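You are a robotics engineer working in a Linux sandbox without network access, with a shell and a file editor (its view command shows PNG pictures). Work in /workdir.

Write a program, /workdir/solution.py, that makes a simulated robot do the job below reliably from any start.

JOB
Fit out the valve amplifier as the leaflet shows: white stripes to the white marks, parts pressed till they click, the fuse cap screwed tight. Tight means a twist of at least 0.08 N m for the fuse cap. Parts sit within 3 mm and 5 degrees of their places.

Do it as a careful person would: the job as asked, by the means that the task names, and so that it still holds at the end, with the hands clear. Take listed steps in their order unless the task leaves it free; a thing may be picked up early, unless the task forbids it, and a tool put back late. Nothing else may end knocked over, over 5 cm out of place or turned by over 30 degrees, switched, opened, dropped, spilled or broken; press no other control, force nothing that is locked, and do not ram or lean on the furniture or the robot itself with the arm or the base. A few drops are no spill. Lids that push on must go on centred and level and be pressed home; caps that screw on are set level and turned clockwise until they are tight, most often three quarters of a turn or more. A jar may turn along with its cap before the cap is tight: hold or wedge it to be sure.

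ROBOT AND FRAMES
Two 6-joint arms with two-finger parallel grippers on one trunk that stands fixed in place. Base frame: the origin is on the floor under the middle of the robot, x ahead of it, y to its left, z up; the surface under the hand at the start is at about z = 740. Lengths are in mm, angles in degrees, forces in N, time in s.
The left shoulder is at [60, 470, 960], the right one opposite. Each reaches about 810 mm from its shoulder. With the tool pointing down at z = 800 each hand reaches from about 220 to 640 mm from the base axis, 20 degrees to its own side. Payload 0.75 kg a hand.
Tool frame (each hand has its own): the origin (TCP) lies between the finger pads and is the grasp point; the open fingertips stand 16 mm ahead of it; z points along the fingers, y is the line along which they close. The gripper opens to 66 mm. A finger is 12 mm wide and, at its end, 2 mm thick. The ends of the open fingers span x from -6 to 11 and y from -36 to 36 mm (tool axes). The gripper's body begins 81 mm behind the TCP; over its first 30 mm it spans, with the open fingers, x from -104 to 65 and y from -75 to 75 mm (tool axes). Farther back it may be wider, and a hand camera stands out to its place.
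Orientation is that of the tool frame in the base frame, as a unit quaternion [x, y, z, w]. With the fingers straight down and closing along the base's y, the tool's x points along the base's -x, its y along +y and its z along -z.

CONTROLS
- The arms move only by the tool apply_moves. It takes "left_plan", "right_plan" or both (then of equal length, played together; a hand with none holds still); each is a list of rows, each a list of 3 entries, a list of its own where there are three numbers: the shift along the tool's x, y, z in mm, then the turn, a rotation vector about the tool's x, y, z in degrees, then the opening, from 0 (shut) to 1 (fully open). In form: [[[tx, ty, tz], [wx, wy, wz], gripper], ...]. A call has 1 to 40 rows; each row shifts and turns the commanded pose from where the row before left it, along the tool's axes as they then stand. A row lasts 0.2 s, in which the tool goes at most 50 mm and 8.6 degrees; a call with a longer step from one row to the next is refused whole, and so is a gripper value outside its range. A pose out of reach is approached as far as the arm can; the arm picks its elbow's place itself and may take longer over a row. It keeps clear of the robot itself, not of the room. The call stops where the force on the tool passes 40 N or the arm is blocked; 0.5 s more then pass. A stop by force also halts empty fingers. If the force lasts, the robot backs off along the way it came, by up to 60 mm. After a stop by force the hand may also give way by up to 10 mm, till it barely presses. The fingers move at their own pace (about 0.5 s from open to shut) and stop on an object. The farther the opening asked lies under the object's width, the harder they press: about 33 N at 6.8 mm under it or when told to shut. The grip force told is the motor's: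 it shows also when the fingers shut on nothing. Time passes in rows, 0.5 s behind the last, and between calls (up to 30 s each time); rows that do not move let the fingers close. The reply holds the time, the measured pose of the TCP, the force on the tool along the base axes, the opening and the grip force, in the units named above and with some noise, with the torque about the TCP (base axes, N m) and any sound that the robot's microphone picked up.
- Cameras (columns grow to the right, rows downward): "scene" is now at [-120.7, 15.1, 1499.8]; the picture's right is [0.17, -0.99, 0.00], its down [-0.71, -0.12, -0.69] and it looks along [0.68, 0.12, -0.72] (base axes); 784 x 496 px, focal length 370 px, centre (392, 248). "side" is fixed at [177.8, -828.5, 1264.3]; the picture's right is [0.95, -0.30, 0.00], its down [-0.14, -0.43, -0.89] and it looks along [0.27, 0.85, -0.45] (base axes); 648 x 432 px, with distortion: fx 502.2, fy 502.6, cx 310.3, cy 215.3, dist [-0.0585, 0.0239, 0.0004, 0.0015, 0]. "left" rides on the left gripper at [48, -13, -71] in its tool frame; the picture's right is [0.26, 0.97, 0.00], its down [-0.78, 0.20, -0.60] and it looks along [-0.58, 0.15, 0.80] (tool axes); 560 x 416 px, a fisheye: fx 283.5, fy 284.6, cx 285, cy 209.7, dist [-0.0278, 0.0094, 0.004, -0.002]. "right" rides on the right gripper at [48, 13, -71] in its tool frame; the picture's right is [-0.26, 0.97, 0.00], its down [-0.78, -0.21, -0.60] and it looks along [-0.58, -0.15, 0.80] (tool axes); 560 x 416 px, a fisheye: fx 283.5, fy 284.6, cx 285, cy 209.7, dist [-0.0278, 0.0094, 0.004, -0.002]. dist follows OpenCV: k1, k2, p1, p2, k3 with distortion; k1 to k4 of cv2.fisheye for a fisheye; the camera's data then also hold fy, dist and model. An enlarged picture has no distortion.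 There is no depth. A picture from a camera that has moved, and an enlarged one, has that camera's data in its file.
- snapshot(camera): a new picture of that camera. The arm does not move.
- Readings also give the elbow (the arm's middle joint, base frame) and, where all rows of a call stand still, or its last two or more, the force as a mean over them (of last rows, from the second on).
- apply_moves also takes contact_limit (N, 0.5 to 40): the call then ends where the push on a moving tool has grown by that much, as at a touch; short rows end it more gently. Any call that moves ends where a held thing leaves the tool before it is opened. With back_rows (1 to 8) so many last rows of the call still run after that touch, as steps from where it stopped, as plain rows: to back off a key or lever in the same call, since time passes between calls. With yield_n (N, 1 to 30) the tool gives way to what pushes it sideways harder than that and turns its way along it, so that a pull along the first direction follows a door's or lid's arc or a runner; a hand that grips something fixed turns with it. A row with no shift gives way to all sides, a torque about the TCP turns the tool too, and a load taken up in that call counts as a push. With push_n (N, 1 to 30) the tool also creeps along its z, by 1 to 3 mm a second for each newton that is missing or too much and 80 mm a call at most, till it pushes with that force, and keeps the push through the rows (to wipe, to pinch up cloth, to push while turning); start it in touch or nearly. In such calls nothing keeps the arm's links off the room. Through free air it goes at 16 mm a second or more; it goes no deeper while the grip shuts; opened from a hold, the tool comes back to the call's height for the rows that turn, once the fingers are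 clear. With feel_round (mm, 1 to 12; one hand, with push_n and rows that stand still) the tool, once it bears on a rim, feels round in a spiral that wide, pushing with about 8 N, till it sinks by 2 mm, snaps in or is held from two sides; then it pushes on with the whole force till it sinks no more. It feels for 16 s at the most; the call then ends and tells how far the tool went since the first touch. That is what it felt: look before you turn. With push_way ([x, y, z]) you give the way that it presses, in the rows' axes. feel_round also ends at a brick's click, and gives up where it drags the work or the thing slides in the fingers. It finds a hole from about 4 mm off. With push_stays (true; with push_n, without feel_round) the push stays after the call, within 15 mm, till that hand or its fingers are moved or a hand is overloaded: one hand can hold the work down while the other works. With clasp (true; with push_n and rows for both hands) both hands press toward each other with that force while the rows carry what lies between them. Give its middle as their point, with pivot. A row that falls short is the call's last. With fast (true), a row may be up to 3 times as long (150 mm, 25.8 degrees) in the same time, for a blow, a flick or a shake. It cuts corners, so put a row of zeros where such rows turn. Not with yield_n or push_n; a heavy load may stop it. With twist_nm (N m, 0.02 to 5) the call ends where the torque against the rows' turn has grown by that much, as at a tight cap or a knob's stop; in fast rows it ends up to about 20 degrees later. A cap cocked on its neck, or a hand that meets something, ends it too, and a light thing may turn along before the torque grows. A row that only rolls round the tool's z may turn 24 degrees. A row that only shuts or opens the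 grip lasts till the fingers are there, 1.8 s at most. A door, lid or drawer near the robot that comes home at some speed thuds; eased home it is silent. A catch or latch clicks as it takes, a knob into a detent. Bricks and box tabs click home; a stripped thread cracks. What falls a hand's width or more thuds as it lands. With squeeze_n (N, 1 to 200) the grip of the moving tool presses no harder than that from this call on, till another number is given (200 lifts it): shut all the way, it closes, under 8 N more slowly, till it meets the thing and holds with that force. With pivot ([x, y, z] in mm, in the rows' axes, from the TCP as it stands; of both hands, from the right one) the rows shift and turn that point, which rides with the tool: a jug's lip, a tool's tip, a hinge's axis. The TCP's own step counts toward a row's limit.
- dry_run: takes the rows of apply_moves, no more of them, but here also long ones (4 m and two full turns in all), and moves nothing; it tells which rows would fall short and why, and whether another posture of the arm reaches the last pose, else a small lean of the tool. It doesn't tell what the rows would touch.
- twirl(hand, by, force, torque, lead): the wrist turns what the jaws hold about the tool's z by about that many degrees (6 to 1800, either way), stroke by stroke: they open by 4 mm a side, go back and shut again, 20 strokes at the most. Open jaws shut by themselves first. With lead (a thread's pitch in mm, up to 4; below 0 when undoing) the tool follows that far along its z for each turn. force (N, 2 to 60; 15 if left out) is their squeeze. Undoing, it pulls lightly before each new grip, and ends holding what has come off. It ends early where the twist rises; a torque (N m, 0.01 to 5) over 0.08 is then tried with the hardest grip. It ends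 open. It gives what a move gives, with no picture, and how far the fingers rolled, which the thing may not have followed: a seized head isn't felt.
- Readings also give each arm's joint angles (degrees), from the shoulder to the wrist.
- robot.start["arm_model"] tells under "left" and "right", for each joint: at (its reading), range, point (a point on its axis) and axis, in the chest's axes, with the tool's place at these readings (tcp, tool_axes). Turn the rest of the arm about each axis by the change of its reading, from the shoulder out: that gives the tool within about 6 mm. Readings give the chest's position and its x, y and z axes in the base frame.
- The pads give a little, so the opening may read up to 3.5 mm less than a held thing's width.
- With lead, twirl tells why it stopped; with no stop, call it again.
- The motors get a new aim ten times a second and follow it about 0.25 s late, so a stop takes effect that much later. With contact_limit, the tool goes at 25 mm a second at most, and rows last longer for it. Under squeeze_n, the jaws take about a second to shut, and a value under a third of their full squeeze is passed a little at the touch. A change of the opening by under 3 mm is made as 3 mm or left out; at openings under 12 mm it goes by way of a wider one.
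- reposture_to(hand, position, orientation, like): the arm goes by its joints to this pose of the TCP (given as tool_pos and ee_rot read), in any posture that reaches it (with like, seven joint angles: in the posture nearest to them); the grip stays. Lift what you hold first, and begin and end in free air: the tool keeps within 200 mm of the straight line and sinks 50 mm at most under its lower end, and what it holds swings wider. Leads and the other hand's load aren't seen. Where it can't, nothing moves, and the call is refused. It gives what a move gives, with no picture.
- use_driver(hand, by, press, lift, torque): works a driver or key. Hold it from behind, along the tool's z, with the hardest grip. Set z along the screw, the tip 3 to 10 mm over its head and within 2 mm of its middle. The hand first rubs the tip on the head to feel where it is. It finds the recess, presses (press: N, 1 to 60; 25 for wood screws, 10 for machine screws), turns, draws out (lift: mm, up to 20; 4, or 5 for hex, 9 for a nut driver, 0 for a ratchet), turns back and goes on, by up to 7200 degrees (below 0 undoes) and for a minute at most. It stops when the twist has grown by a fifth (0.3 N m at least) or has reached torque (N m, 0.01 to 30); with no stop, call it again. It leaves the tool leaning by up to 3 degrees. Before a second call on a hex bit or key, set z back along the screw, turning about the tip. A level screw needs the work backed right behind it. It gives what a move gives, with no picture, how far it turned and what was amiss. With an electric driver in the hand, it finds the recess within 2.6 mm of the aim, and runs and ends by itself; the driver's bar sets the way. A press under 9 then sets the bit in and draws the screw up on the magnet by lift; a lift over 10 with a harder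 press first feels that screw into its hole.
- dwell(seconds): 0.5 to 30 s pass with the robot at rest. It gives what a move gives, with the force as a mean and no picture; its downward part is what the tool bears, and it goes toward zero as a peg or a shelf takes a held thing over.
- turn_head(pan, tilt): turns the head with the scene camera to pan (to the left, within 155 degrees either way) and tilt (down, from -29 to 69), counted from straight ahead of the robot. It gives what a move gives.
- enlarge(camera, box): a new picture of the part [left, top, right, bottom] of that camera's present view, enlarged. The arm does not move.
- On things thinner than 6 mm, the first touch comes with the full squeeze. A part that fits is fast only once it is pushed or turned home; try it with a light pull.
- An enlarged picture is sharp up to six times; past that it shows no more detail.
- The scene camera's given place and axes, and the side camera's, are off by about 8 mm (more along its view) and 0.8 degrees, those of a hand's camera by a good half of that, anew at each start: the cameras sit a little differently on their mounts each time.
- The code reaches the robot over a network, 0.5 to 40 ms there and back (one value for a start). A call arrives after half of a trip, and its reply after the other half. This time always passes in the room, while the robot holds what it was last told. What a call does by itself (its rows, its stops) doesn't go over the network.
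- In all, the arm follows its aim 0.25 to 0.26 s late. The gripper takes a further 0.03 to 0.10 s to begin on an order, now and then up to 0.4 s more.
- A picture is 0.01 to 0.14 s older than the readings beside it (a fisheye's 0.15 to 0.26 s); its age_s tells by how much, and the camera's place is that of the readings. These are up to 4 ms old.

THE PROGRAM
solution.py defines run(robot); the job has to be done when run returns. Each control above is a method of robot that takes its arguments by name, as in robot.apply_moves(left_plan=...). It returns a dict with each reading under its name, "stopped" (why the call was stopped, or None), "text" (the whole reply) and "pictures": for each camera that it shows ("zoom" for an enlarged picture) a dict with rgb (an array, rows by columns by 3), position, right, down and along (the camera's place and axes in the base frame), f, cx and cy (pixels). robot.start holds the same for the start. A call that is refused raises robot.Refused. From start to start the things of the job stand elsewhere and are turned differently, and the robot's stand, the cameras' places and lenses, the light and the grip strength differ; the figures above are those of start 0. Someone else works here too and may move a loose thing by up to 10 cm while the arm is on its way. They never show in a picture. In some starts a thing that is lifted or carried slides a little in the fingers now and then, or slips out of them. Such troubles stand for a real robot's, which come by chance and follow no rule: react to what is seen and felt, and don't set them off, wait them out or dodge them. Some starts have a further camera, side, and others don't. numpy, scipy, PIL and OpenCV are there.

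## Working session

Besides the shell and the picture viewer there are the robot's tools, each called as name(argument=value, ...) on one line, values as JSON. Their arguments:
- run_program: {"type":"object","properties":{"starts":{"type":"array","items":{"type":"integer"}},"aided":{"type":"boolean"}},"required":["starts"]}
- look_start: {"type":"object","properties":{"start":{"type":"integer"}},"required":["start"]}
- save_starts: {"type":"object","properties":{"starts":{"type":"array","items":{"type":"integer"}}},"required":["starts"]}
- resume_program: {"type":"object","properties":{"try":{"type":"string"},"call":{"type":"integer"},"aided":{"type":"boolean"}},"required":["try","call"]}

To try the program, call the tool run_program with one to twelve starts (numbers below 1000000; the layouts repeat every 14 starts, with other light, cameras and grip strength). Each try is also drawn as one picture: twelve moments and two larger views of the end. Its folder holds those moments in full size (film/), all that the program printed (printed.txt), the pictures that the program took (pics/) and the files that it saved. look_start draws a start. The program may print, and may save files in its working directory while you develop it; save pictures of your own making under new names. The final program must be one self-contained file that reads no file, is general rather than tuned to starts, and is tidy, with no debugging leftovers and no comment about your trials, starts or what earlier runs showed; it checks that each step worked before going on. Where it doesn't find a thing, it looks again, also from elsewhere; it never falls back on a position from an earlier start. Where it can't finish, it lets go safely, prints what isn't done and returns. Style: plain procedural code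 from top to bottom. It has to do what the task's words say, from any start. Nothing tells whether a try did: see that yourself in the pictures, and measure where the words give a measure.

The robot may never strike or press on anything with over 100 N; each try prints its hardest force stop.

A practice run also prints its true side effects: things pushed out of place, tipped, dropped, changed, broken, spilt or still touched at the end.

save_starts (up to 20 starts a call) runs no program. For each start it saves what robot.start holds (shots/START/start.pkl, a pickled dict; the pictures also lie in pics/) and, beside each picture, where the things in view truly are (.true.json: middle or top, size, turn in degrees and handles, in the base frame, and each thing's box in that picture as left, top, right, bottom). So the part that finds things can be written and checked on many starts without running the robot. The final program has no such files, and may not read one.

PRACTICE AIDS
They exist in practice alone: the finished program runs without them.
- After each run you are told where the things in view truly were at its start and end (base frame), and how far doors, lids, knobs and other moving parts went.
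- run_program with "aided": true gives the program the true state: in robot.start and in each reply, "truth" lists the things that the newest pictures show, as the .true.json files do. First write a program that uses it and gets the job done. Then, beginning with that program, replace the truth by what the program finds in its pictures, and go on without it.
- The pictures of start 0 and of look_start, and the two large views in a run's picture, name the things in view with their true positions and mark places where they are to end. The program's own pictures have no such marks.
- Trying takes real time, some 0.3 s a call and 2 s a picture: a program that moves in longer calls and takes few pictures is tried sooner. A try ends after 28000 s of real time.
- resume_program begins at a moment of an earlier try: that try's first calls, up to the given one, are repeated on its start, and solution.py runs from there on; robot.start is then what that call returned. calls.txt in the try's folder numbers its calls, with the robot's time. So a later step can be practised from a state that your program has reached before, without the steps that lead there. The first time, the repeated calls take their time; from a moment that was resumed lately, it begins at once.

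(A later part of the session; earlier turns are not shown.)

```bash
cd /workdir; for s in 28 34; do echo "=== $s"; awk '/JOB 1 /,/JOB 3 /' runs/024_start$s/out.txt | cut -c1-230 | head -70; done
```

```text
=== 28
 236.5 #130 ======== JOB 1 fuse
 236.5 #130 CHECKPOINT job 1
 236.5 #130 make_room []  cpu 0.1
 239.6 #132   fit v42 right <genexpr> score 0.48 sup 35 moved [ 1.8 -0.8 -3.5  1.6  3.8 -0. ]
 244.2 #135 close_on ['right', np.float64(6.0)] (True, 4.9) cpu 0.0
 245.9 #136 pick_up [] ('fuse', 'right', 'z31 t-30 turn75', 'cost 5.0', True, array([ 561.9, -171.5,  745.2]), 'q', array([ 39.9,  44.4,  75.6, -39. ,  46.7,  78.9])) cpu 0.5
 245.9 #136 CHECKPOINT taken
 250.0 #138   fit v43 right measure_load score 0.51 sup 27 moved [ 0.2 -0.4 -3.4 -1.1 -2.6 -0. ]
 250.0 #138   fit v43 right chassis_seen score 0.75 sup 226 moved [ 0.2  0.6  0.8  0.3 -0.2 -0. ]
 250.0 #138 line_up ['right'] ('z35 t-28 turn75', 'q', array([69.9, 57.5, 38.6,  4.2, 54.2, -8.1])) cpu 0.5
 256.9 #144 bear_down ['right', 12] (array([ 2.3,  0.2, 12.7, -0. , -0.8, -0.1]), 'F', array([ -4.4, -12.3,   4.3]), 'w', 4.9) cpu 0.0
 259.2 #145 bear_down ['right', -2] (array([ 6.8, -1.9, 11.6, -0.8, -1.9, -0.1]), 'F', array([ 0.8,  1.8, 11.3]), 'w', 4.9) cpu 0.0
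 260.6 #146 bear_down ['right', np.float64(6.6), 4] (array([ 3.6, -0.9, 12.2, -0.5, -1. , -0.1]), 'F', array([ 2.7, 10.7, 13.5]), 'w', 5.3) cpu 0.0
 261.5 #147 bear_down ['right', np.float64(12.1)] (array([ 0.5,  0. , 12.5, -0.1, -0.7, -0.1]), 'F', array([ 4.9, 16.8,  5.6]), 'w', 5.3) cpu 0.0
 261.5 #147 press_home ['right']  cpu 0.0
 264.0 #150 TRUE END fuse foot [ 26. -22. -11.] yaw 66.00 tilt 90
 264.0 #151   fit v44 right seat_error score 0.25 sup 11 moved [-0.  -1.7  5.6  0.4  0.   0. ]
 264.0 #151 seat_error ['right'] inf cpu 0.1
 269.7 #153   fit v45 scene seat_error score 0.33 sup 13 moved [ 0.8 -0.6  3.7  0.2  0.2 -0. ]
 269.7 #153 seat_error ['scene'] 3.68 cpu 0.1
 274.0 #156   fit v46 left chassis_seen score 0.77 sup 188 moved [ 0.9 -0.2 -1.   0.2  0.2  0. ]
 280.1 #160 bear_down ['left', -2] (array([ 0.8,  0.1, -2.7,  0.1, -0.1, -0. ]), 'F', array([ 0. , -1.6,  4.7]), 'w', 0.0) cpu 0.0
 281.1 #161 bear_down ['left', np.float64(-2.8)] (array([ 0.8,  0.2, -4.1,  0.2, -0.2, -0.1]), 'F', array([-0.6, -0.1,  2.8]), 'w', 0.0) cpu 0.0
 281.1 #161 press_home ['left']  cpu 0.0
 282.6 #162 press_on_top []  cpu 0.4
 282.6 #163   fit v47 left seat_error score 0.56 sup 12 moved [-0.7  3.  -4.8 -0.7 -0.1  0. ]
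 282.6 #163 seat_error ['left'] -4.80 cpu 0.1
 282.6 #163 ======== JOB 2 fuse cap
 282.6 #163 CHECKPOINT job 2
 282.6 #163 make_room []  cpu 0.1
 290.0 #166   fit v48 right <genexpr> score 0.57 sup 30 moved [-0.6  0.1  0.6  0.   0.   0. ]
 297.5 #172 close_on ['right', np.float64(26.0)] (True, 24.3) cpu 0.0
 299.5 #173 pick_up [] ('fuse cap', 'right', 'z15 t-30 turn105', 'cost 3.2', True, array([ 656. , -212.5,  747.1]), 'q', array([24.8, 52.7, 60.9, -8.2, 37.2, 15.3])) cpu 0.6
 299.5 #173 CHECKPOINT taken
 303.5 #175   fit v49 right measure_load score 0.83 sup 27 moved [ 1.7  0.4 -0.8 -0.3  1.6 -0. ]
 303.5 #175   fit v49 right chassis_seen score 0.73 sup 216 moved [ 0.2  0.5  0.5  0.3 -0.2  0.1]
 303.5 #175 line_up ['right'] ('z16 t-32 turn105', 'q', array([70.1, 57.9, 38. ,  3.6, 54.1, -7.8])) cpu 0.5
 311.0 #181 bear_down ['right', 12] (array([-1.7,  0.3,  7.5,  0.1,  0.4,  0. ]), 'F', array([-1.9, -6. ,  2. ]), 'w', 24.3) cpu 0.0
 312.1 #182 bear_down ['right', 4] (array([ 1.8, -0.4,  7.9,  0.1, -0.6, -0.1]), 'F', array([ 3.1,  6.1, 11.1]), 'w', 24.3) cpu 0.0
 313.5 #183 bear_down ['right', np.float64(2.9), 4] (array([ 1.4, -0.4,  8. , -0.1, -0.8,  0. ]), 'F', array([ 3.1,  8.4, 13.6]), 'w', 24.3) cpu 0.0
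 314.4 #184 bear_down ['right', np.float64(7.9)] (array([ 0.2, -0.5,  7.9, -0. , -0.4, -0.1]), 'F', array([-1.4, -4.6,  2.3]), 'w', 24.3) cpu 0.0
 314.4 #184 press_home ['right']  cpu 0.0
 316.8 #187 TRUE END fuse cap foot [0.  0.  5.5] yaw -180.00 tilt 0
 316.8 #188   fit v50 right seat_error score 0.66 sup 36 moved [-1.   1.5  1.9  1.1  1.3  0. ]
 316.8 #188 seat_error ['right'] 1.90 cpu 0.1
 316.8 #188 CHECKPOINT tighten
 326.2 #191   fit v51 left chassis_seen score 0.73 sup 126 moved [ 0.4  0.6  0.2 -0.1  0.5  0.2]
 343.3 #195   stroke False [(25.1, np.float64(-148.0), [-0.21, -0.01, 0.11])]
 368.8 #202   stroke False [(24.7, np.float64(-148.0), [0.37, 0.15, 0.06])]
 390.4 #206   stroke False [(25.1, np.float64(-149.0), [0.38, 0.11, -0.01])]
 401.1 #210   TEXT apply_moves stopped in row 32 (left hand): the torque grew by the amount asked; the commanded pose is now the measured one stopped in row 32 (left hand): the torque grew by the amount asked; the commanded pose i
 409.9 #211   stroke True [(24.3, np.float64(-81.0), [0.24, 0.1, -0.08])]
 420.9 #217   TEXT apply_moves stopped in row 3 (left hand): the torque grew by the amount asked; the commanded pose is now the measured one stopped in row 3 (left hand): the torque grew by the amount asked; the commanded pose is 
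 423.0 #218   stroke True [(24.3, np.float64(127.0), [0.02, -0.09, -0.06])]
 425.5 #220 tighten [] [0.03, -0.01, 0.01, -0.18, -0.14, 0.03] cpu 0.8
 425.5 #221 TRUE TIGHT fuse cap foot [ 0.   0.  -0.5] yaw -180.00 tilt 0
 425.5 #221 ======== JOB 3 capacitor
=== 34
 290.2 #152 ======== JOB 1 fuse
 290.2 #152 CHECKPOINT job 1
 290.2 #152 make_room []  cpu 0.1
 300.2 #155   fit v43 right <genexpr> score 0.42 sup 27 moved [ 0.5 -3.6 -0.4 -8.   0.9 -1.3]
 306.5 #160 close_on ['right', np.float64(6.0)] (True, 4.9) cpu 0.0
 308.5 #161 pick_up [] ('fuse', 'right', 'z31 t-12 turn120', 'cost 2.1', True, array([ 567.5, -172.3,  747.5]), 'q', array([29.9, 62.6, 32.9,  1.2, 83.1,  0.5])) cpu 0.6
 308.5 #161 CHECKPOINT taken
 312.3 #163   fit v44 right measure_load score 0.30 sup 9 moved [-1.3 -0.6 -0.7 -0.4  0.8 -0. ]
 312.3 #163   fit v44 right chassis_seen score 0.82 sup 160 moved [ 0.5  0.6 -0.2  0.1  0.2  0. ]
 312.3 #163 line_up ['right'] ('z31 t-13 turn120', 'q', array([ 53.7,  45.1,  57.5, -11.3,  82.1, 115.6])) cpu 0.4
 319.9 #169 bear_down ['right', 12] (array([ 0. , -0. , 17.6,  0. ,  0.1,  0.1]), 'F', array([-3.4, -2.3, 10.1]), 'w', 4.9) cpu 0.0
 326.8 #175 bear_down ['right', 12] (array([-0.6, -0.1, 17.9,  0.3,  0.1, -0. ]), 'F', array([-0.1,  1.3,  9.9]), 'w', 4.9) cpu 0.0
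 332.6 #180 bear_down ['right', 12] (array([-0.7,  0.9, 17.9,  0.4,  0.1,  0. ]), 'F', array([-0.6,  1.5,  9.5]), 'w', 5.3) cpu 0.0
 339.4 #186 bear_down ['right', 12] (array([-1.7,  0.3, 17.4,  0.3,  0.2,  0.1]), 'F', array([ 1.1,  1.3, 10.1]), 'w', 5.3) cpu 0.0
 346.5 #192 bear_down ['right', 12] (array([-0.9,  0.5, 17.3,  0. ,  0. ,  0.1]), 'F', array([ 0.3,  2.1, 10.6]), 'w', 5.3) cpu 0.0
 353.3 #198 bear_down ['right', 12] (array([ 0.3,  0.6, 17.8,  0.2,  0. ,  0. ]), 'F', array([-2.8, -3.8,  8.1]), 'w', 5.3) cpu 0.0
 358.2 #202 bear_down ['right', 12] (array([ 0.1,  0.1, 17.7,  0.3, -0.1,  0.1]), 'F', array([-2.9, -5.1,  8. ]), 'w', 5.3) cpu 0.0
 365.1 #208 bear_down ['right', 12] (array([ 0.4,  0.7, 17.8, -0.2,  0.3, -0.2]), 'F', array([ 0.8,  0.4, 11.2]), 'w', 5.3) cpu 0.0
 372.1 #214 bear_down ['right', 12] (array([ 0.1,  0.8, 17.6,  0.1,  0.1, -0.3]), 'F', array([ 0.4,  0.8, 10.1]), 'w', 5.3) cpu 0.0
 377.0 #218 bear_down ['right', 12] (array([ 0.2,  1.1, 17.6,  0. ,  0.1, -0.3]), 'F', array([-1.3, -2.3,  9.2]), 'w', 5.3) cpu 0.0
 381.9 #222 bear_down ['right', 12] (array([-1.1,  0.8, 17.4,  0.1,  0.2,  0.3]), 'F', array([1.6, 2.4, 9. ]), 'w', 5.3) cpu 0.0
 388.7 #228 bear_down ['right', 12] (array([-0.2,  0.4, 17.3, -0. , -0.1, -0. ]), 'F', array([-0.8,  0.8,  9.6]), 'w', 5.3) cpu 0.0
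 395.6 #234 bear_down ['right', 12] (array([-1.2,  0.9, 16.8,  0.2,  0.3, -0.2]), 'F', array([ 2. ,  4.7, 11.3]), 'w', 5.3) cpu 0.0
 402.7 #240 bear_down ['right', 12] (array([-0.7,  1.4, 17.3,  0.1,  0.3, -0.3]), 'F', array([-0.2, -0.4,  8.6]), 'w', 5.3) cpu 0.0
 409.4 #246 bear_down ['right', 12] (array([ 0.5,  0.2, 17.7, -0. ,  0. ,  0.1]), 'F', array([-3.9, -4.2,  9.5]), 'w', 5.3) cpu 0.0
 409.4 #246 TROUBLE the fuse does not go into its seat in ['persist', 'fit_part', 'fit_part', 'seat_part', 'seat_part', 'pass_rim']
 409.4 #246 PRINT Trouble: the fuse does not go into its seat.
 415.3 #250   fit v45 scene check_chassis score 0.88 sup 576 moved [-0. -0.  0. -0.  0.  0.]
 415.3 #250 check_chassis [] (np.float64(0.1), array([342.4,  55.5, 788. ,   0. ,   0. , -89.9])) cpu 0.6
 415.3 #256 survey 11s 13 of 13 capacit/l83(710,-284) capacit/l76(653,-199) fuse ca/s84(621,-164) black k/s77(379,-344) brown-b/l40(704,391) large v/l56(693,226) large v/l53(533,491) screen/l81(481,337) screen/l71(352,430) small v
 415.3 #256 ======== JOB 1 fuse
 415.3 #256 CHECKPOINT job 1
 415.3 #256 CHECKPOINT taken
 433.5 #258   fit v52 right measure_load score 0.31 sup 10 moved [-2.8 -2.6  2.7 -3.2  4.7  0.1]
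 433.5 #258   fit v52 right chassis_seen score 0.83 sup 161 moved [ 0.5  0.6 -0.1  0.1  0.2  0. ]
 433.5 #258 line_up ['right'] ('z29 t-19 turn120', 'q', array([ 54.1,  45.7,  56.5, -11.9,  83.1, 115.5])) cpu 0.4
 441.1 #264 bear_down ['right', 12] (array([-2.1, -0. , 18.6,  0.3,  0.6,  0.1]), 'F', array([-1.3,  0.2, 12. ]), 'w', 5.3) cpu 0.0
 448.0 #270 bear_down ['right', 12] (array([ 0.6,  1. , 11.6, -0.3,  0.1, -0.4]), 'F', array([0.8, 1.5, 3.4]), 'w', 5.3) cpu 0.0
 450.2 #271 bear_down ['right', -2] (array([ 3.3,  5.2,  1. ,  0.4, -0.1, -0.3]), 'F', array([0.5, 0.1, 8.5]), 'w', 5.3) cpu 0.0
 451.5 #272 bear_down ['right', np.float64(-4.0), 4] (array([ 3.2,  5.1,  0.9,  0. ,  0.3, -0.7]), 'F', array([ 4.3,  2.6, 17.2]), 'w', 5.3) cpu 0.0
 452.4 #273 bear_down ['right', np.float64(0.8)] (array([ 4.2,  4. ,  1.2,  0.3, -0.4, -0.5]), 'F', array([-4. , -7.4,  3.4]), 'w', 5.3) cpu 0.0
 452.4 #273 press_home ['right']  cpu 0.0
 455.8 #276 TRUE END fuse foot [10.  9.  0.] yaw -83.00 tilt 23
 455.8 #277   fit v53 right seat_error score 0.43 sup 14 moved [-0.8  0.3 -3.2 -0.1 -0.2  0. ]
 455.8 #277 seat_error ['right'] -3.20 cpu 0.1
 455.8 #277 ======== JOB 2 fuse cap
 455.8 #277 CHECKPOINT job 2
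 455.8 #277 make_room []  cpu 0.1
 459.1 #279   fit v54 right <genexpr> score 0.54 sup 28 moved [-0.2  0.7  0.8  0.   0.   0. ]
 463.6 #282 close_on ['right', np.float64(26.0)] (True, 24.7) cpu 0.0
 465.5 #283 pick_up [] ('fuse cap', 'right', 'z15 t-24 turn90', 'cost 7.3', False, array([ 621.2, -163.3,  747.5]), 'q', array([ 32.6,  56.8,  50.6, -16.1,  53.2,  40.1])) cpu 0.5
 473.0 #288 set_down ['right'] [ 590.  -223.2  748. ] cpu 0.9
 473.0 #288 make_room []  cpu 0.1
 475.1 #290   fit v55 right <genexpr> score 0.47 sup 23 moved [1.8 1.  1.6 0.  0.  0. ]
 479.6 #293 close_on ['right', np.float64(26.0)] (True, 24.7) cpu 0.0
 481.3 #294 pick_up [] ('fuse cap', 'right', 'z15 t-6 turn90', 'cost 0.4', True, array([ 591.8, -222.2,  749.6]), 'q', array([25.7, 55.5, 49.2, -2.8, 69.6, 26.7])) cpu 0.6
 481.3 #294 CHECKPOINT taken
 484.9 #296   fit v56 right measure_load score 0.69 sup 27 moved [ 0.9 -0.1 -1.5  0.2  1.4 -0. ]
 484.9 #296   fit v56 right chassis_seen score 0.81 sup 182 moved [ 0.3  1.  -0.6  0.1 -0.  -0.1]
 484.9 #296 line_up ['right'] ('z17 t-8 turn90', 'q', array([ 51.1,  45.2,  57.6,  -4. ,  82.2, 141.5])) cpu 0.4
 492.2 #302 bear_down ['right', 12] (array([ 1. , -1.4, 11.8, -0.2, -0.3, -0.1]), 'F', array([ 0. , -0.2,  3.7]), 'w', 24.7) cpu 0.0
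 493.7 #303 bear_down ['right', 4] (array([ 0.3, -0.6,  5.8, -0.2,  0.1, -0.1]), 'F', array([-4.4, -4.9,  4.1]), 'w', 24.7) cpu 0.0
 494.6 #304 bear_down ['right', np.float64(5.7)] (array([ 0.3, -0.6,  5.7, -0.1,  0. , -0.1]), 'F', array([-6.5, -8.8,  1.7]), 'w', 24.7) cpu 0.0
 494.6 #304 press_home ['right']  cpu 0.0
 498.0 #307 TRUE END fuse cap foot [0.  0.  5.5] yaw 55.00 tilt 0
 498.0 #308   fit v57 right seat_error score 0.73 sup 36 moved [ 0.1  0.6  1.1  0.5  0.8 -0. ]
 498.0 #308 seat_error ['right'] 1.11 cpu 0.1
 498.0 #308 CHECKPOINT tighten
 507.8 #311   fit v58 right chassis_seen score 0.79 sup 138 moved [ 0.5  0.8 -0.3  0.1 -0.1 -0.1]
 526.1 #316   stroke False [(24.3, np.float64(147.0), [-0.32, 0.32, 0.03])]
```

```bash
cd /workdir; for s in 37 38 30 31; do echo "=== $s"; awk '/JOB 1 /,/JOB 2 /' runs/024_start$s/out.txt | cut -c1-200 | head -32; done; python dev/sv.py 024:28:42-43 024:34:43-44 024:34:52-53 024:28:44,47 w=380 c=4
```

```text
=== 37
 184.0 #101 ======== JOB 1 fuse
 184.0 #101 CHECKPOINT job 1
 184.0 #101 make_room []  cpu 0.1
 186.9 #103   fit v34 right <genexpr> score 0.37 sup 23 moved [-7.9 -3.3  2.  -4.5 14.2  1.1]
 189.4 #105   fit v35 right <genexpr> score 0.40 sup 25 moved [-1.8  1.4  0.7  2.2  2.4  0.6]
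 194.9 #109 close_on ['right', np.float64(6.0)] (True, 4.9) cpu 0.0
 196.6 #110 pick_up [] ('fuse', 'right', 'z31 t-12 turn120', 'cost 1.6', True, array([ 556.4, -173.8,  750.4]), 'q', array([30.3, 59.3, 39.4,  1.3, 80.6, -0.7])) cpu 1.0
 196.6 #110 CHECKPOINT taken
 202.8 #112   fit v36 right measure_load score 0.50 sup 12 moved [2.2 1.8 1.5 0.  0.4 0. ]
 202.8 #112   fit v36 right chassis_seen score 0.81 sup 163 moved [ 0.2  0.9 -0.3 -0.   0.4 -0.1]
 202.8 #112 line_up ['right'] ('z30 t-12 turn120', 'q', array([  61. ,   39.4,   68.4,    6.5,   82.6, -148.8])) cpu 0.5
 210.3 #118 bear_down ['right', 12] (array([-4.6, -2. , 21.3, -0.9,  0.5, -0.3]), 'F', array([ 2.1,  1.4, 12.1]), 'w', 5.1) cpu 0.0
 215.2 #122 bear_down ['right', 12] (array([-3.5, -2.2, 20.4, -0.8,  0.4, -0.5]), 'F', array([ 3.2,  4.4, 11.2]), 'w', 5.3) cpu 0.0
 221.8 #128 bear_down ['right', 12] (array([ 1. ,  1.6, 13.1,  0.3, -0.1, -0.2]), 'F', array([-1.5, -2.3,  6.6]), 'w', 5.1) cpu 0.0
 224.1 #129 bear_down ['right', -2] (array([-1.3,  0.3,  2.6, -0.1, -0. , -0.1]), 'F', array([ 0.1, -1. , 10. ]), 'w', 5.3) cpu 0.0
 225.4 #130 bear_down ['right', np.float64(-2.4), 4] (array([-2.8, -0.4,  0. , -0.4,  0.6,  0.2]), 'F', array([ 3.3,  3.4, 13.4]), 'w', 5.3) cpu 0.0
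 226.3 #131 bear_down ['right', np.float64(-0.1)] (array([ 0.7,  0.6, -0.2, -0.1, -0.1, -0. ]), 'F', array([ -4.7, -10. ,   0.9]), 'w', 5.1) cpu 0.0
 226.3 #131 press_home ['right']  cpu 0.0
 229.7 #134 TRUE END fuse foot [ 9.5 10.5 -1. ] yaw -33.00 tilt 30
 229.7 #135   fit v37 right seat_error score 0.26 sup 10 moved [-0.5  1.   3.2 -0.3 -0.3  0. ]
 229.7 #135 seat_error ['right'] inf cpu 0.1
 236.3 #137   fit v38 scene seat_error score 0.29 sup 10 moved [ 0.3 -1.8 -1.6  0.4  0.   0. ]
 236.3 #137 seat_error ['scene'] inf cpu 0.2
 236.3 #137 TROUBLE the fuse is not in its seat in ['run', 'run', 'run', 'persist', 'fit_part', 'fit_part']
 236.3 #137 PRINT Trouble: the fuse is not in its seat.
 238.3 #140   fit v39 scene check_chassis score 0.84 sup 531 moved [ 0. -0.  0.  0.  0. -0.]
 238.3 #140 check_chassis [] (np.float64(0.1), array([397. ,  27.4, 788. ,   0. ,   0. , 178.5])) cpu 0.4
 238.3 #146 survey 11s 13 of 14 capacit/l72(637,-155) capacit/l57(720,-374) fuse ca/s84(583,-210) black k/s77(475,-243) brown-b/l43(591,355) large v/l61(533,289) large v/l51(693,417) screen/l62(288,46
 238.3 #146 ======== JOB 1 fuse
 238.3 #146 CHECKPOINT job 1
 255.3 #148 survey 0s 0 of 1 
 257.7 #150 survey 0s 0 of 1 
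=== 38
 190.3 #100 ======== JOB 1 fuse
 190.3 #100 CHECKPOINT job 1
 190.3 #100 make_room []  cpu 0.1
 193.9 #102   fit v34 right <genexpr> score 0.41 sup 30 moved [  9.1   4.4  -4.1  -0.2 -12.2   0.7]
 196.5 #104   fit v35 right <genexpr> score 0.50 sup 38 moved [-0.5  6.4 -3.2 -3.8  0.4 -0. ]
 203.3 #109 close_on ['right', np.float64(6.0)] (True, 1.8) cpu 0.0
 205.2 #110 pick_up [] ('fuse', 'right', 'z31 t-42 turn165', 'cost 8.2', True, array([ 562.5, -153.5,  740.1]), 'q', array([ 21.6,  45.8,  78.3,  52.6,  42.5, -89.3])) cpu 1.0
 205.2 #110 CHECKPOINT taken
 208.0 #112   fit v36 right measure_load score 0.31 sup 11 moved [-0.1 -1.9 -1.5 -0.9 -0.   0. ]
 208.0 #112   fit v36 right chassis_seen score 0.78 sup 140 moved [ 0.1  0.  -0.2  0.   0.3 -0. ]
 208.0 #112 line_up ['right'] ('z32 t-42 turn165', 'q', array([53.1, 64.3, 29.9, -5.8, 44.2,  9.2])) cpu 0.5
 215.6 #118 bear_down ['right', 12] (array([-0.2, -0.3, 11.1,  0.1, -0.2,  0.1]), 'F', array([0.4, 1.9, 1.6]), 'w', 1.8) cpu 0.0
 217.7 #119 bear_down ['right', -2] (array([-0.4, -1.5, -1.9,  0.2, -0.3,  0.2]), 'F', array([-4.1, -6.5,  2. ]), 'w', 1.8) cpu 0.0
 218.7 #120 bear_down ['right', np.float64(-2.0)] (array([-0.1, -1.5, -2.1,  0. , -0.3,  0.2]), 'F', array([-11.8, -15.9,   1.8]), 'w', 1.8) cpu 0.0
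 218.7 #120 press_home ['right']  cpu 0.0
 221.6 #123 TRUE END fuse foot [-10.  -9.   0.] yaw -118.00 tilt 0
 221.6 #124   fit v37 right seat_error score 0.39 sup 15 moved [ 0.5 -1.  -2.7  0.2  0.2  0. ]
 221.6 #124 seat_error ['right'] -2.70 cpu 0.1
 221.6 #124 ======== JOB 2 fuse cap
=== 30
 186.4 #102 ======== JOB 1 fuse
 186.4 #102 CHECKPOINT job 1
 186.4 #102 make_room []  cpu 0.1
 189.5 #104   fit v34 right <genexpr> score 0.54 sup 23 moved [ 5.   1.4 -0.7  1.  -9.3  0.7]
 195.2 #108 close_on ['right', np.float64(6.0)] (True, 4.9) cpu 0.0
 197.1 #109 pick_up [] ('fuse', 'right', 'z31 t-0 turn135', 'cost 0.4', True, array([ 554.1, -176.8,  746.7]), 'q', array([ 29.2,  55.3,  48.1,   3.9,  75.5, -16.9])) cpu 0.6
 197.1 #109 CHECKPOINT taken
 201.9 #111   fit v35 right measure_load score 0.75 sup 17 moved [-0.4 -0.9 -0.4  1.1 -1.5  0. ]
 201.9 #111   fit v35 right chassis_seen score 0.84 sup 158 moved [-0.2  0.7 -1.1  0.4  0.1 -0.1]
 201.9 #111 line_up ['right'] ('z31 t2 turn135', 'q', array([ 63.4,  31.6,  81.3,   0.1,  67.1, 138.4])) cpu 0.4
 209.3 #117 bear_down ['right', 12] (array([ 0.4,  0.4, 11.7, -0. ,  0.1, -0.2]), 'F', array([ 0.2, -0.1,  3.2]), 'w', 4.9) cpu 0.0
 211.4 #118 bear_down ['right', -2] (array([ 0.6,  0.2, -2. , -0.1, -0.1,  0.3]), 'F', array([ 1.2, -0.5,  3.3]), 'w', 4.9) cpu 0.0
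 212.3 #119 bear_down ['right', np.float64(-2.1)] (array([ 0.5,  0.3, -2.2, -0.1, -0.1, -0.3]), 'F', array([2.4, 3.1, 7.6]), 'w', 4.9) cpu 0.0
 212.3 #119 press_home ['right']  cpu 0.0
 214.8 #122 TRUE END fuse foot [ 0. -1.  0.] yaw -31.00 tilt 0
 214.8 #123   fit v36 right seat_error score 0.67 sup 19 moved [ 0.3  0.4  0.3 -0.3  0.2  0. ]
 214.8 #123 seat_error ['right'] 0.27 cpu 0.1
 214.8 #123 ======== JOB 2 fuse cap
=== 31
 223.6 #125 ======== JOB 1 fuse
 223.6 #125 CHECKPOINT job 1
 223.6 #125 make_room []  cpu 0.1
 232.8 #128   fit v35 right <genexpr> score 0.45 sup 22 moved [-0.4 -4.8  0.4 -2.9 -2.9 -0.2]
 237.7 #131 close_on ['right', np.float64(6.0)] (True, 5.3) cpu 0.0
 239.4 #132 pick_up [] ('fuse', 'right', 'z31 t-0 turn-105', 'cost 0.5', True, array([ 556.5, -192.3,  748.3]), 'q', array([  27.6,   58.9,   40.5,    4.8,   85.3, -138. ])) cpu 0.6
 239.4 #132 CHECKPOINT taken
 243.2 #134   fit v36 right measure_load score 0.64 sup 19 moved [ 3.  -0.1 -0.5  0.5 -1.1  0. ]
 243.2 #134   fit v36 right chassis_seen score 0.82 sup 232 moved [ 0.5  0.4 -1.4 -0.1 -0.2 -0.1]
 243.2 #134 line_up ['right'] ('z32 t-1 turn-105', 'q', array([ 48.6,  39.5,  67.8,   0. ,  73.2, -26.2])) cpu 0.4
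 247.7 #137 bear_down ['right', 12] (array([-0. ,  0. , 13.3,  0.2,  0.2, -0.1]), 'F', array([1.9, 2. , 2.4]), 'w', 5.3) cpu 0.0
 250.0 #138 bear_down ['right', -2] (array([-0.1,  0.6,  4. ,  0.1,  0.4, -0.1]), 'F', array([-0.8, -1.2, 11.4]), 'w', 5.1) cpu 0.0
 251.3 #139 bear_down ['right', np.float64(-1.0), 4] (array([ 1.2,  0.4, -0.7,  0.2, -0.1, -0.4]), 'F', array([1.6, 0.9, 9.4]), 'w', 5.3) cpu 0.0
 252.2 #140 bear_down ['right', np.float64(-0.8)] (array([ 1.1,  0.3, -0.7,  0.1,  0. , -0.3]), 'F', array([-3. , -4.7,  4.5]), 'w', 5.3) cpu 0.0
 252.2 #140 press_home ['right']  cpu 0.0
 254.5 #143 TRUE END fuse foot [ 1. -1.  0.] yaw -91.00 tilt 0
 254.5 #144   fit v37 right seat_error score 0.68 sup 21 moved [ 0.1  0.5 -0.6 -0.  -0.2  0. ]
 254.5 #144 seat_error ['right'] -0.60 cpu 0.1
 254.5 #144 ======== JOB 2 fuse cap
```

View /workdir/view/a.png

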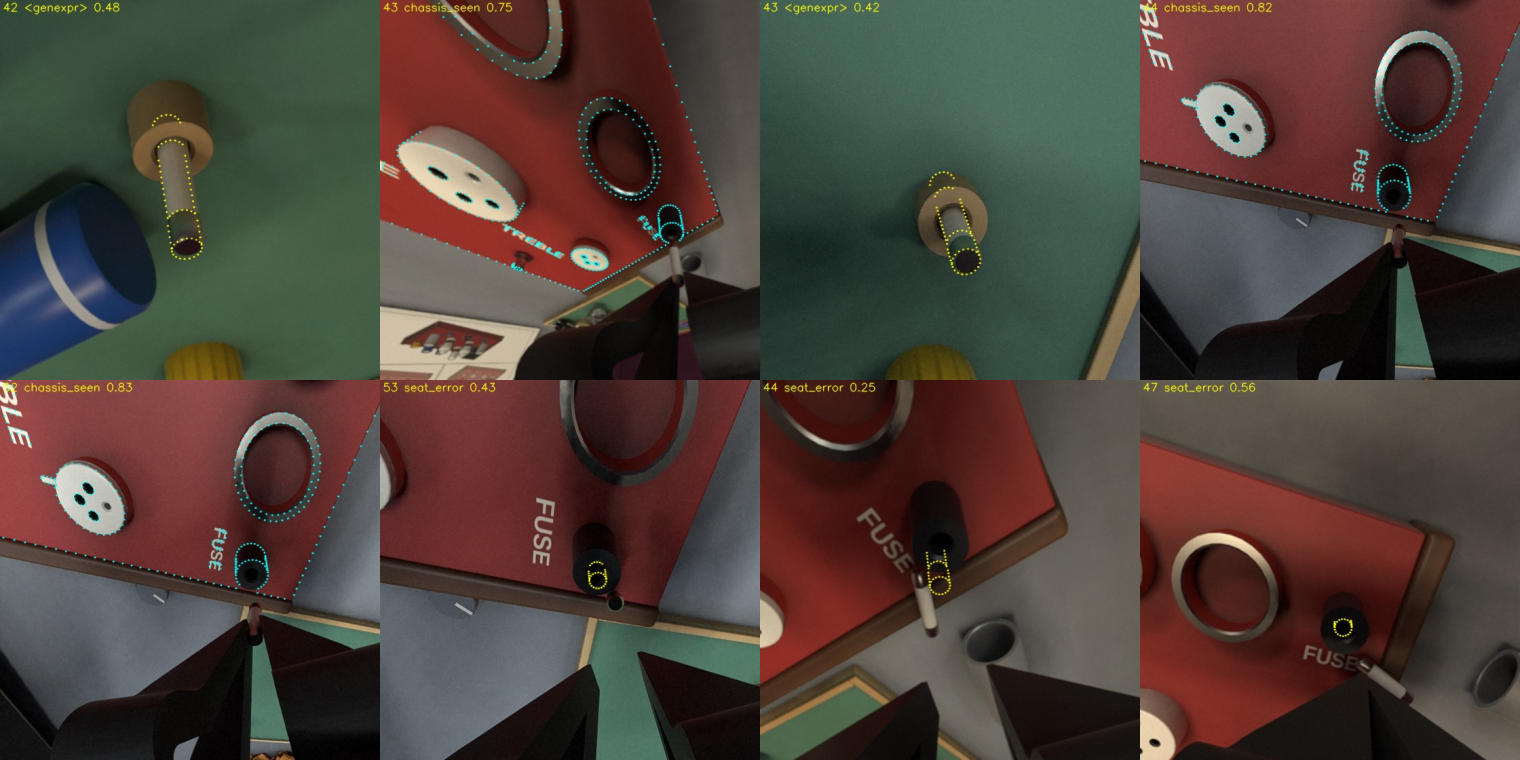

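```bash
cd /workdir; awk '/JOB 4 /,/END cpu/' runs/024_start30/out.txt | cut -c1-200 | head -60
```

```text
 401.0 #214 ======== JOB 4 capacitor
 401.0 #214 CHECKPOINT job 4
 401.0 #214 make_room []  cpu 0.2
 410.1 #217   fit v45 right <genexpr> score 0.78 sup 81 moved [-0.3  0.4 -0.9 -0.3 -0.1  0. ]
 410.1 #217   fit v45 right <genexpr> score 0.51 sup 53 moved [-1.7  1.2  0.8  1.3  3.6 -0. ]
 417.8 #222 close_on ['right', np.float64(30.0)] (True, 28.6) cpu 0.0
 419.5 #223 pick_up [] ('capacitor', 'right', 'z21 t-80 turn111', 'cost 4.5', False, array([ 677.5, -177.8,  762.9]), 'q', array([ 22.5,  65. ,  33.9,   3.8,  58.4, 104.2])) cpu 1.1
 419.5 #224   fit v46 right measure_load score 0.80 sup 65 moved [-1.2 -0.3  0.   0.5  0.7 -0. ]
 419.5 #224 plan_handover ['right'] ('z47 t-0 turn15', 'cost 1.2', array([ 410.9,   32.6, 1089.3])) cpu 6.5
 434.9 #227   fit v47 left hand_over score 0.75 sup 30 moved [-0.6 -0.7 -1.4  0.6  0.6 -0. ]
 439.1 #229 close_on ['left', np.float64(30.0)] (True, 28.6) cpu 0.0
 446.1 #232 CHECKPOINT taken
 451.4 #234   fit v48 left measure_load score 0.71 sup 31 moved [ 0.  -0.3  0.4  0.   0.4  0. ]
 451.4 #234   fit v48 left chassis_seen score 0.81 sup 98 moved [ 0.7 -1.5 -2.3 -0.  -0.2 -0.1]
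 451.4 #234 line_up ['left'] ('z46 t-0 turn15', 'q', array([  62.9,   49.7,   47.5,    0.1,   83.2, -132.1])) cpu 0.4
 458.6 #240 bear_down ['left', 4] (array([ 0.1,  2.2, 11.3,  0.3, -0.3,  0.1]), 'F', array([0.3, 3.2, 8. ]), 'w', 28.6) cpu 0.0
 465.0 #246 bear_down ['left', 4] (array([-0.4,  2. , 11.3,  0.2, -0.2, -0.2]), 'F', array([ 0.3, -0.3,  9.1]), 'w', 28.6) cpu 0.0
 471.5 #252 bear_down ['left', 4] (array([-0.6,  4.1, 10. ,  0.8, -0.7,  0.2]), 'F', array([  5.8, -10.4,  10.1]), 'w', 28.6) cpu 0.0
 478.2 #258 bear_down ['left', 4] (array([ 0.9,  3.7, 10.4,  0.7, -0.5, -0.2]), 'F', array([ 3.4, -5.2,  9.7]), 'w', 28.6) cpu 0.0
 484.9 #264 bear_down ['left', 4] (array([ 1.7,  3. , 10.8,  0.6, -0.4,  0. ]), 'F', array([ 0. , -0.1,  9.3]), 'w', 28.6) cpu 0.0
 492.0 #270 bear_down ['left', 4] (array([ 1.3,  3.4, 10.8,  0.6, -0.4, -0. ]), 'F', array([ 4.1, -7.1, 10.1]), 'w', 28.6) cpu 0.0
 498.7 #276 bear_down ['left', 4] (array([ 0.2,  2.8, 10.9,  0.6, -0.2,  0.2]), 'F', array([ 3.4, -7.2, 10.2]), 'w', 28.6) cpu 0.0
 505.4 #282 bear_down ['left', 4] (array([-1.6,  4.2,  9.9,  0.5, -0.5,  0.2]), 'F', array([  5.9, -10.4,  11.3]), 'w', 28.6) cpu 0.0
 512.2 #288 bear_down ['left', 4] (array([ 0.3,  1.4, 10.8,  0.4, -0.1, -0. ]), 'F', array([0.8, 0.7, 8.3]), 'w', 28.6) cpu 0.0
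 517.1 #292 bear_down ['left', 4] (array([-0. ,  1.8,  9.5,  0. , -0.2,  0.3]), 'F', array([ 3.2, -4.9,  8.6]), 'w', 28.6) cpu 0.0
 524.0 #298 bear_down ['left', 4] (array([ 1.3,  2.2,  9.7,  0.4, -0.4,  0.2]), 'F', array([ 0.1, -2.8,  8.5]), 'w', 28.6) cpu 0.0
 530.9 #304 bear_down ['left', 4] (array([ 1.2,  2.6, 10.4,  0.5, -0.5,  0. ]), 'F', array([-0.5,  0.4,  9.9]), 'w', 28.6) cpu 0.0
 537.8 #310 bear_down ['left', 4] (array([ 1.8,  3.4, 10.7,  0.6, -0.5, -0.1]), 'F', array([0.3, 1. , 8.2]), 'w', 28.6) cpu 0.0
 544.6 #316 bear_down ['left', 4] (array([ 1.3,  4.5, 10.4,  1. , -0.6, -0.1]), 'F', array([-3.1, 11.1,  4.7]), 'w', 28.6) cpu 0.0
 551.3 #322 bear_down ['left', 4] (array([-0.4,  3.4, 10.1,  0.6, -0.4,  0.1]), 'F', array([ 5.8, -3.2, 12. ]), 'w', 28.6) cpu 0.0
 551.3 #322 TROUBLE the capacitor does not go into its seat in ['persist', 'fit_part', 'fit_part', 'seat_part', 'seat_part', 'pass_rim']
 551.3 #322 PRINT Trouble: the capacitor does not go into its seat.
 560.0 #326   fit v49 scene check_chassis score 0.90 sup 509 moved [ 0.  0.  0. -0.  0. -0.]
 560.0 #326 check_chassis [] (np.float64(0.2), array([393.2,  26.6, 788. ,   0. ,   0. , 179.7])) cpu 0.4
 560.0 #332 survey 10s 10 of 10 black k/s81(494,-253) brown-b/l51(747,414) large v/l62(604,408) large v/l55(550,217) screen/l71(352,342) screen/l64(492,372) small v/l64(692,341) small v/l60(539,421) g
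 560.0 #332 ======== JOB 4 capacitor
 560.0 #332 CHECKPOINT job 4
 560.0 #332 CHECKPOINT taken
 579.2 #334   fit v56 left measure_load score 0.45 sup 18 moved [ 1.  -0.3 -0.6 -6.  -2.  -0.1]
 579.2 #334   fit v56 left chassis_seen score 0.77 sup 103 moved [ 0.5 -0.8 -1.4  0.1 -0.2 -0.1]
 579.2 #334 line_up ['left'] ('z46 t6 turn15', 'q', array([  63.6,   49.4,   47.6,    0.4,   82.6, -132.7])) cpu 0.5
 586.6 #340 bear_down ['left', 4] (array([ 1.3,  3.1,  9.7,  0.8, -0.6,  0.2]), 'F', array([-1.7,  6.8,  8.6]), 'w', 28.6) cpu 0.0
 593.3 #346 bear_down ['left', 4] (array([-0.5,  2.3,  9.3,  0.2, -0.1, -0.2]), 'F', array([ 3.2, -1.5,  9.2]), 'w', 28.6) cpu 0.0
 600.0 #352 bear_down ['left', 4] (array([ 0.5,  2.3,  9.2,  0.2, -0.3, -0.1]), 'F', array([ 5.6, -5.9, 10.9]), 'w', 28.6) cpu 0.0
 606.9 #358 bear_down ['left', 4] (array([ 1.5,  1.8,  9.4,  0.3, -0.2,  0.1]), 'F', array([0.6, 3.1, 9.7]), 'w', 28.6) cpu 0.0
 613.8 #364 bear_down ['left', 4] (array([ 2. ,  2.9,  9.6,  0.8, -0.3,  0. ]), 'F', array([ 5. , -6. , 12.7]), 'w', 28.6) cpu 0.0
 620.5 #370 bear_down ['left', 4] (array([ 0.3,  3. ,  9.8,  0.5, -0.5,  0.3]), 'F', array([ 4.9, -4.7, 12.3]), 'w', 28.6) cpu 0.0
 627.2 #376 bear_down ['left', 4] (array([ 0.2,  3.4,  9.6,  0.3, -0.4,  0. ]), 'F', array([ 4.9, -4.5, 11.1]), 'w', 28.6) cpu 0.0
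 634.0 #382 bear_down ['left', 4] (array([-1.9,  2.3,  9.5,  0.2, -0.1,  0.1]), 'F', array([ 3.5, -0.8, 11. ]), 'w', 28.6) cpu 0.0
 640.7 #388 bear_down ['left', 4] (array([-1.2,  1.5,  9.2,  0.3, -0.1, -0.1]), 'F', array([ 5.3, -4.6, 11.1]), 'w', 28.6) cpu 0.0
 647.4 #394 bear_down ['left', 4] (array([ 0.5,  1. ,  9.3,  0.5, -0.2, -0. ]), 'F', array([ 3.8, -2. , 12.8]), 'w', 28.3) cpu 0.0
 653.7 #400 bear_down ['left', 4] (array([ 1.7,  1. ,  9.6,  0.6, -0.2, -0.4]), 'F', array([0. , 2.9, 9.2]), 'w', 28.3) cpu 0.0
 658.6 #404 bear_down ['left', 4] (array([ 0.4,  1.7,  9.9,  0.2, -0. ,  0.1]), 'F', array([-1.8,  2.8,  9.1]), 'w', 28.3) cpu 0.0
 665.2 #410 bear_down ['left', 4] (array([-0.2,  2.6, 10.2,  0.3, -0.2,  0.2]), 'F', array([ 5.1, -5.1, 13. ]), 'w', 28.3) cpu 0.0
 671.8 #416 bear_down ['left', 4] (array([-2.1,  2.7, 10.4,  0.2, -0.2,  0.2]), 'F', array([ 2.4,  0.5, 12.6]), 'w', 28.3) cpu 0.0
 678.7 #422 bear_down ['left', 4] (array([-2.1,  3.9,  9.6,  0.7, -0. ,  0.2]), 'F', array([ 4.1, -2.8, 13.1]), 'w', 28.3) cpu 0.0
 678.7 #422 TROUBLE the capacitor does not go into its seat in ['persist', 'fit_part', 'fit_part', 'seat_part', 'seat_part', 'pass_rim']
 678.7 #422 PRINT Trouble: the capacitor does not go into its seat.
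 687.4 #426   fit v57 scene check_chassis score 0.91 sup 509 moved [ 0.  0.  0. -0.  0. -0.]
 687.4 #426 check_chassis [] (np.float64(0.0), array([393.1,  26.6, 788. ,   0. ,   0. , 179.7])) cpu 0.4
```

```bash
cd /workdir; for s in 28 31 34 38; do echo "=== $s"; grep -E "JOB|TROUBLE|TRUE END|end_is_closed" runs/024_start$s/out.txt | cut -c1-150 | awk '{$1="";print}' | sed -e 's/======== //' -e "s/in \['.*//" | tr '\n' ';' | cut -c1-3000; echo; done
```

```text
=== 28
 #82 JOB 0 transformer cover; #91 TROUBLE the transformer cover slipped out of the hand ; #101 JOB 0 transformer cover; #129 TRUE END transformer cover foot [1. 0. 0.] yaw 0.00 tilt 0; #130 JOB 1 fuse; #150 TRUE END fuse foot [ 26. -22. -11.] yaw 66.00 tilt 90; #163 JOB 2 fuse cap; #187 TRUE END fuse cap foot [0. 0. 5.5] yaw -180.00 tilt 0; #221 JOB 3 capacitor; #257 TRUE END capacitor foot [0. 0. 0.] yaw -169.00 tilt 0; #257 JOB 4 capacitor; #288 TRUE END capacitor foot [-1. 0. 0.] yaw -169.00 tilt 2; #288 JOB 5 small valve; #327 TRUE END small valve foot [ 0. -1. 0.3] yaw 1.00 tilt 0; #327 JOB 6 small valve; #359 TROUBLE the seat of the small valve is out of reach ; #368 JOB 6 small valve; #372 TROUBLE the seat of the small valve is out of reach ; #381 JOB 6 small valve; #385 TROUBLE the seat of the small valve is out of reach ; #405 JOB 6 small valve; #522 TROUBLE the small valve does not go into its seat ; #532 JOB 6 small valve; #551 TRUE END small valve foot [0. 0. 0.3] yaw 1.00 tilt 0; #551 JOB 7 brown-based valve; #553 TROUBLE the brown-based valve is not where it was ; #563 JOB 7 brown-based valve; #565 TROUBLE the brown-based valve is not where it was ; #575 JOB 7 brown-based valve; #575 TROUBLE there is no grasp on the brown-based valve ; #584 JOB 7 brown-based valve; #584 TROUBLE there is no grasp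 on the brown-based valve ; #593 JOB 7 brown-based valve; #593 TROUBLE there is no grasp on the brown-based valve ; #602 JOB 7 brown-based valve; #602 TROUBLE there is no grasp on the brown-based valve ; #611 JOB 7 brown-based valve; #611 TROUBLE there is no grasp on the brown-based valve ; #620 JOB 7 brown-based valve; #620 TROUBLE there is no grasp on the brown-based valve ; #620 TROUBLE a step failed again and again ;

=== 31
 #82 JOB 0 transformer cover; #124 TRUE END transformer cover foot [1. 0. 0.] yaw -180.00 tilt 0; #125 JOB 1 fuse; #143 TRUE END fuse foot [ 1. -1. 0.] yaw -91.00 tilt 0; #144 JOB 2 fuse cap; #166 TRUE END fuse cap foot [ 0. -1. 5.5] yaw -180.00 tilt 0; #200 JOB 3 capacitor; #284 TRUE END capacitor foot [0. 1. 1.] yaw 165.00 tilt 3; #284 JOB 4 capacitor; #318 TRUE END capacitor foot [ 0. -1. 0.] yaw 23.00 tilt 0; #318 JOB 5 small valve; #360 TRUE END small valve foot [0. 0. 0.3] yaw -1.00 tilt 0; #360 JOB 6 small valve; #408 TRUE END small valve foot [ 0. -1. 0.3] yaw -2.00 tilt 0; #408 JOB 7 brown-based valve; #455 TROUBLE the seat of the brown-based valve is out of reach ; #464 JOB 7 brown-based valve; #468 TROUBLE the seat of the brown-based valve is out of reach ; #477 JOB 7 brown-based valve; #481 TROUBLE the seat of the brown-based valve is out of reach ; #501 JOB 7 brown-based valve; #548 TRUE END brown-based valve foot [0. 0. 0.2] yaw -1.00 tilt 0; #548 JOB 8 screen; #559 end_is_closed [] (np.False_, np.float64(1.6316021442413327)) cpu 0.0; #590 TRUE END screen foot [0. 0. 0.] yaw -108.00 tilt 0; #590 JOB 9 screen; #600 end_is_closed [] (np.True_, np.float64(0.05059666633605975)) cpu 0.0; #631 TRUE END screen foot [ 0. -1. 0.] yaw 163.00 tilt 0; #631 JOB 10 large valve; #665 TROUBLE the seat of the large valve is out of reach ; #674 JOB 10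 large valve; #678 TROUBLE the seat of the large valve is out of reach ; #687 JOB 10 large valve; #691 TROUBLE the seat of the large valve is out of reach ; #711 JOB 10 large valve; #754 TRUE END large valve foot [0. 0. 0.] yaw -1.00 tilt 0; #754 JOB 11 large valve; #766 TROUBLE the part can't be shown to the camera ; #780 JOB 11 large valve; #821 TRUE END large valve foot [0. 0. 0.] yaw 0.00 tilt 0; #821 JOB 12 black knob; #844 TRUE END black knob foot [-0. 0. 0.] yaw -3.00 tilt 0; #844 JOB 13 grey knob; #867 TRUE END grey knob foot [0. 0. 0.] yaw -3.00 tilt 0; #867 JOB 14 grey knob; #892 TRUE END grey knob foot [ 0. -1. 0.] yaw 2.00 tilt 0;

=== 34
 #67 TROUBLE a move was stopped (stopped in row 3 (left hand): the force on the tool passed its limit at 40 N (the readings are from after the s; #112 JOB 0 transformer cover; #151 TRUE END transformer cover foot [ 0. -1. 0.] yaw -180.00 tilt 0; #152 JOB 1 fuse; #246 TROUBLE the fuse does not go into its seat ; #256 JOB 1 fuse; #276 TRUE END fuse foot [10. 9. 0.] yaw -83.00 tilt 23; #277 JOB 2 fuse cap; #307 TRUE END fuse cap foot [0. 0. 5.5] yaw 55.00 tilt 0; #342 JOB 3 capacitor; #373 TRUE END capacitor foot [0. 1. 0.] yaw 130.00 tilt 1; #373 JOB 4 capacitor; #407 TRUE END capacitor foot [0. 0. 0.] yaw 31.00 tilt 1; #407 JOB 5 small valve; #432 TROUBLE the seat of the small valve is out of reach ; #441 JOB 5 small valve; #445 TROUBLE the seat of the small valve is out of reach ; #454 JOB 5 small valve; #458 TROUBLE the seat of the small valve is out of reach ; #478 JOB 5 small valve; #521 TRUE END small valve foot [0. 0. 0.3] yaw 0.00 tilt 0; #521 JOB 6 small valve; #565 TRUE END small valve foot [0. 0. 0.3] yaw -1.00 tilt 0; #565 JOB 7 brown-based valve; #601 TROUBLE the seat of the brown-based valve is out of reach ; #610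 JOB 7 brown-based valve; #614 TROUBLE the seat of the brown-based valve is out of reach ; #623 JOB 7 brown-based valve; #627 TROUBLE the seat of the brown-based valve is out of reach ; #647 JOB 7 brown-based valve; #693 TRUE END brown-based valve foot [0. 0. 0.2] yaw 0.00 tilt 0; #693 JOB 8 screen; #702 end_is_closed [] (np.True_, np.float64(0.046283602714538574)) cpu 0.0; #734 TRUE END screen foot [0. 0. 0.] yaw 149.00 tilt 0; #734 JOB 9 screen; #744 end_is_closed [] (np.True_, np.float64(0.05017206668853813)) cpu 0.0; #773 TRUE END screen foot [0. 0. 0.] yaw -178.00 tilt 0; #773 JOB 10 large valve; #804 TROUBLE the seat of the large valve is out of reach ; #813 JOB 10 large valve; #817 TROUBLE the seat of the large valve is out of reach ; #826 JOB 10 large valve; #830 TROUBLE the seat of the large valve is out of reach ; #850 JOB 10 large valve; #891 TRUE END large valve foot [0. 0. 0.] yaw 0.00 tilt 0; #891 JOB 11 large valve; #930 TRUE END large valve foot [0. 0. 0.] yaw -1.00 tilt 0; #930 JOB 12 black knob; #953 TRUE END black knob foot [-0. 0. 0.] yaw -1.00 tilt 0; #953 JOB 13 grey knob; #982 TRUE END grey knob foot [0. 0. 0.] yaw -1.00 tilt 0; #982 JOB 14 grey knob; #1001 TRUE END grey knob foot [0. 0. 0.] yaw -2.00 tilt 0;

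=== 38
 #75 JOB 0 transformer cover; #99 TRUE END transformer cover foot [ 0. -1. 0.] yaw -180.00 tilt 0; #100 JOB 1 fuse; #123 TRUE END fuse foot [-10. -9. 0.] yaw -118.00 tilt 0; #124 JOB 2 fuse cap; #223 TRUE END fuse cap foot [0. 0. 5.5] yaw -128.00 tilt 0; #262 JOB 3 capacitor; #295 TRUE END capacitor foot [-1. 0. 1.] yaw 34.00 tilt 0; #295 JOB 4 capacitor; #329 TRUE END capacitor foot [-1. 0. 0.] yaw 172.00 tilt 0; #329 JOB 5 small valve; #376 TRUE END small valve foot [0. 0. 0.3] yaw -2.00 tilt 0; #376 JOB 6 small valve; #410 TROUBLE the seat of the small valve is out of reach ; #419 JOB 6 small valve; #423 TROUBLE the seat of the small valve is out of reach ; #432 JOB 6 small valve; #436 TROUBLE the seat of the small valve is out of reach ; #456 JOB 6 small valve; #472 TROUBLE the part can't be shown to the camera ; #486 JOB 6 small valve; #515 TROUBLE the seat of the small valve is out of reach ; #524 JOB 6 small valve; #528 TROUBLE the seat of the small valve is out of reach ; #537 JOB 6 small valve; #541 TROUBLE the seat of the small valve is out of reach ; #561 JOB 6 small valve; #618 TRUE END small valve foot [0. 0. 0.3] yaw -1.00 tilt 0; #618 JOB 7 brown-based valve; #649 TROUBLE the seat of the brown-based valve is out of reach ; #658 JOB 7 brown-based valve; #662 TROUBLE the seat of the brown-based valve is out of reach ; #671 JOB 7 brown-based valve; #675 TROUBLE the seat of the brown-based valve is out of reach ; #695 JOB 7 brown-based valve; #740 TRUE END brown-based valve foot [0. 0. 0.2] yaw 0.00 tilt 0; #740 JOB 8 screen; #752 end_is_closed [] (np.True_, np.float64(0.04376184940338135)) cpu 0.0; #784 TRUE END screen foot [0. 0. 0.] yaw -179.00 tilt 0; #784 JOB 9 screen; #796 end_is_closed [] (np.True_, np.float64(0.048663783073425115)) cpu 0.0; #827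 TRUE END screen foot [0. 0. 0.] yaw 118.00 tilt 0; #827 JOB 10 large valve; #873 TRUE END large valve foot [0. 0. 0.] yaw 1.00 tilt 0; #873 JOB 11 large valve; #910 TRUE END large valve foot [0. 0. 0.] yaw 1.00 tilt 0; #910 JOB 12 black knob; #933 TRUE END black knob foot [0. 0. 0.] yaw -3.00 tilt 0; #933 JOB 13 grey knob; #958 TRUE END grey knob foot [0. 0. 0.] yaw 0.00 tilt 0; #958 JOB 14 grey knob; #980 TRUE END grey knob foot [0. 0. 0.] yaw 3.00 tilt 0;
```

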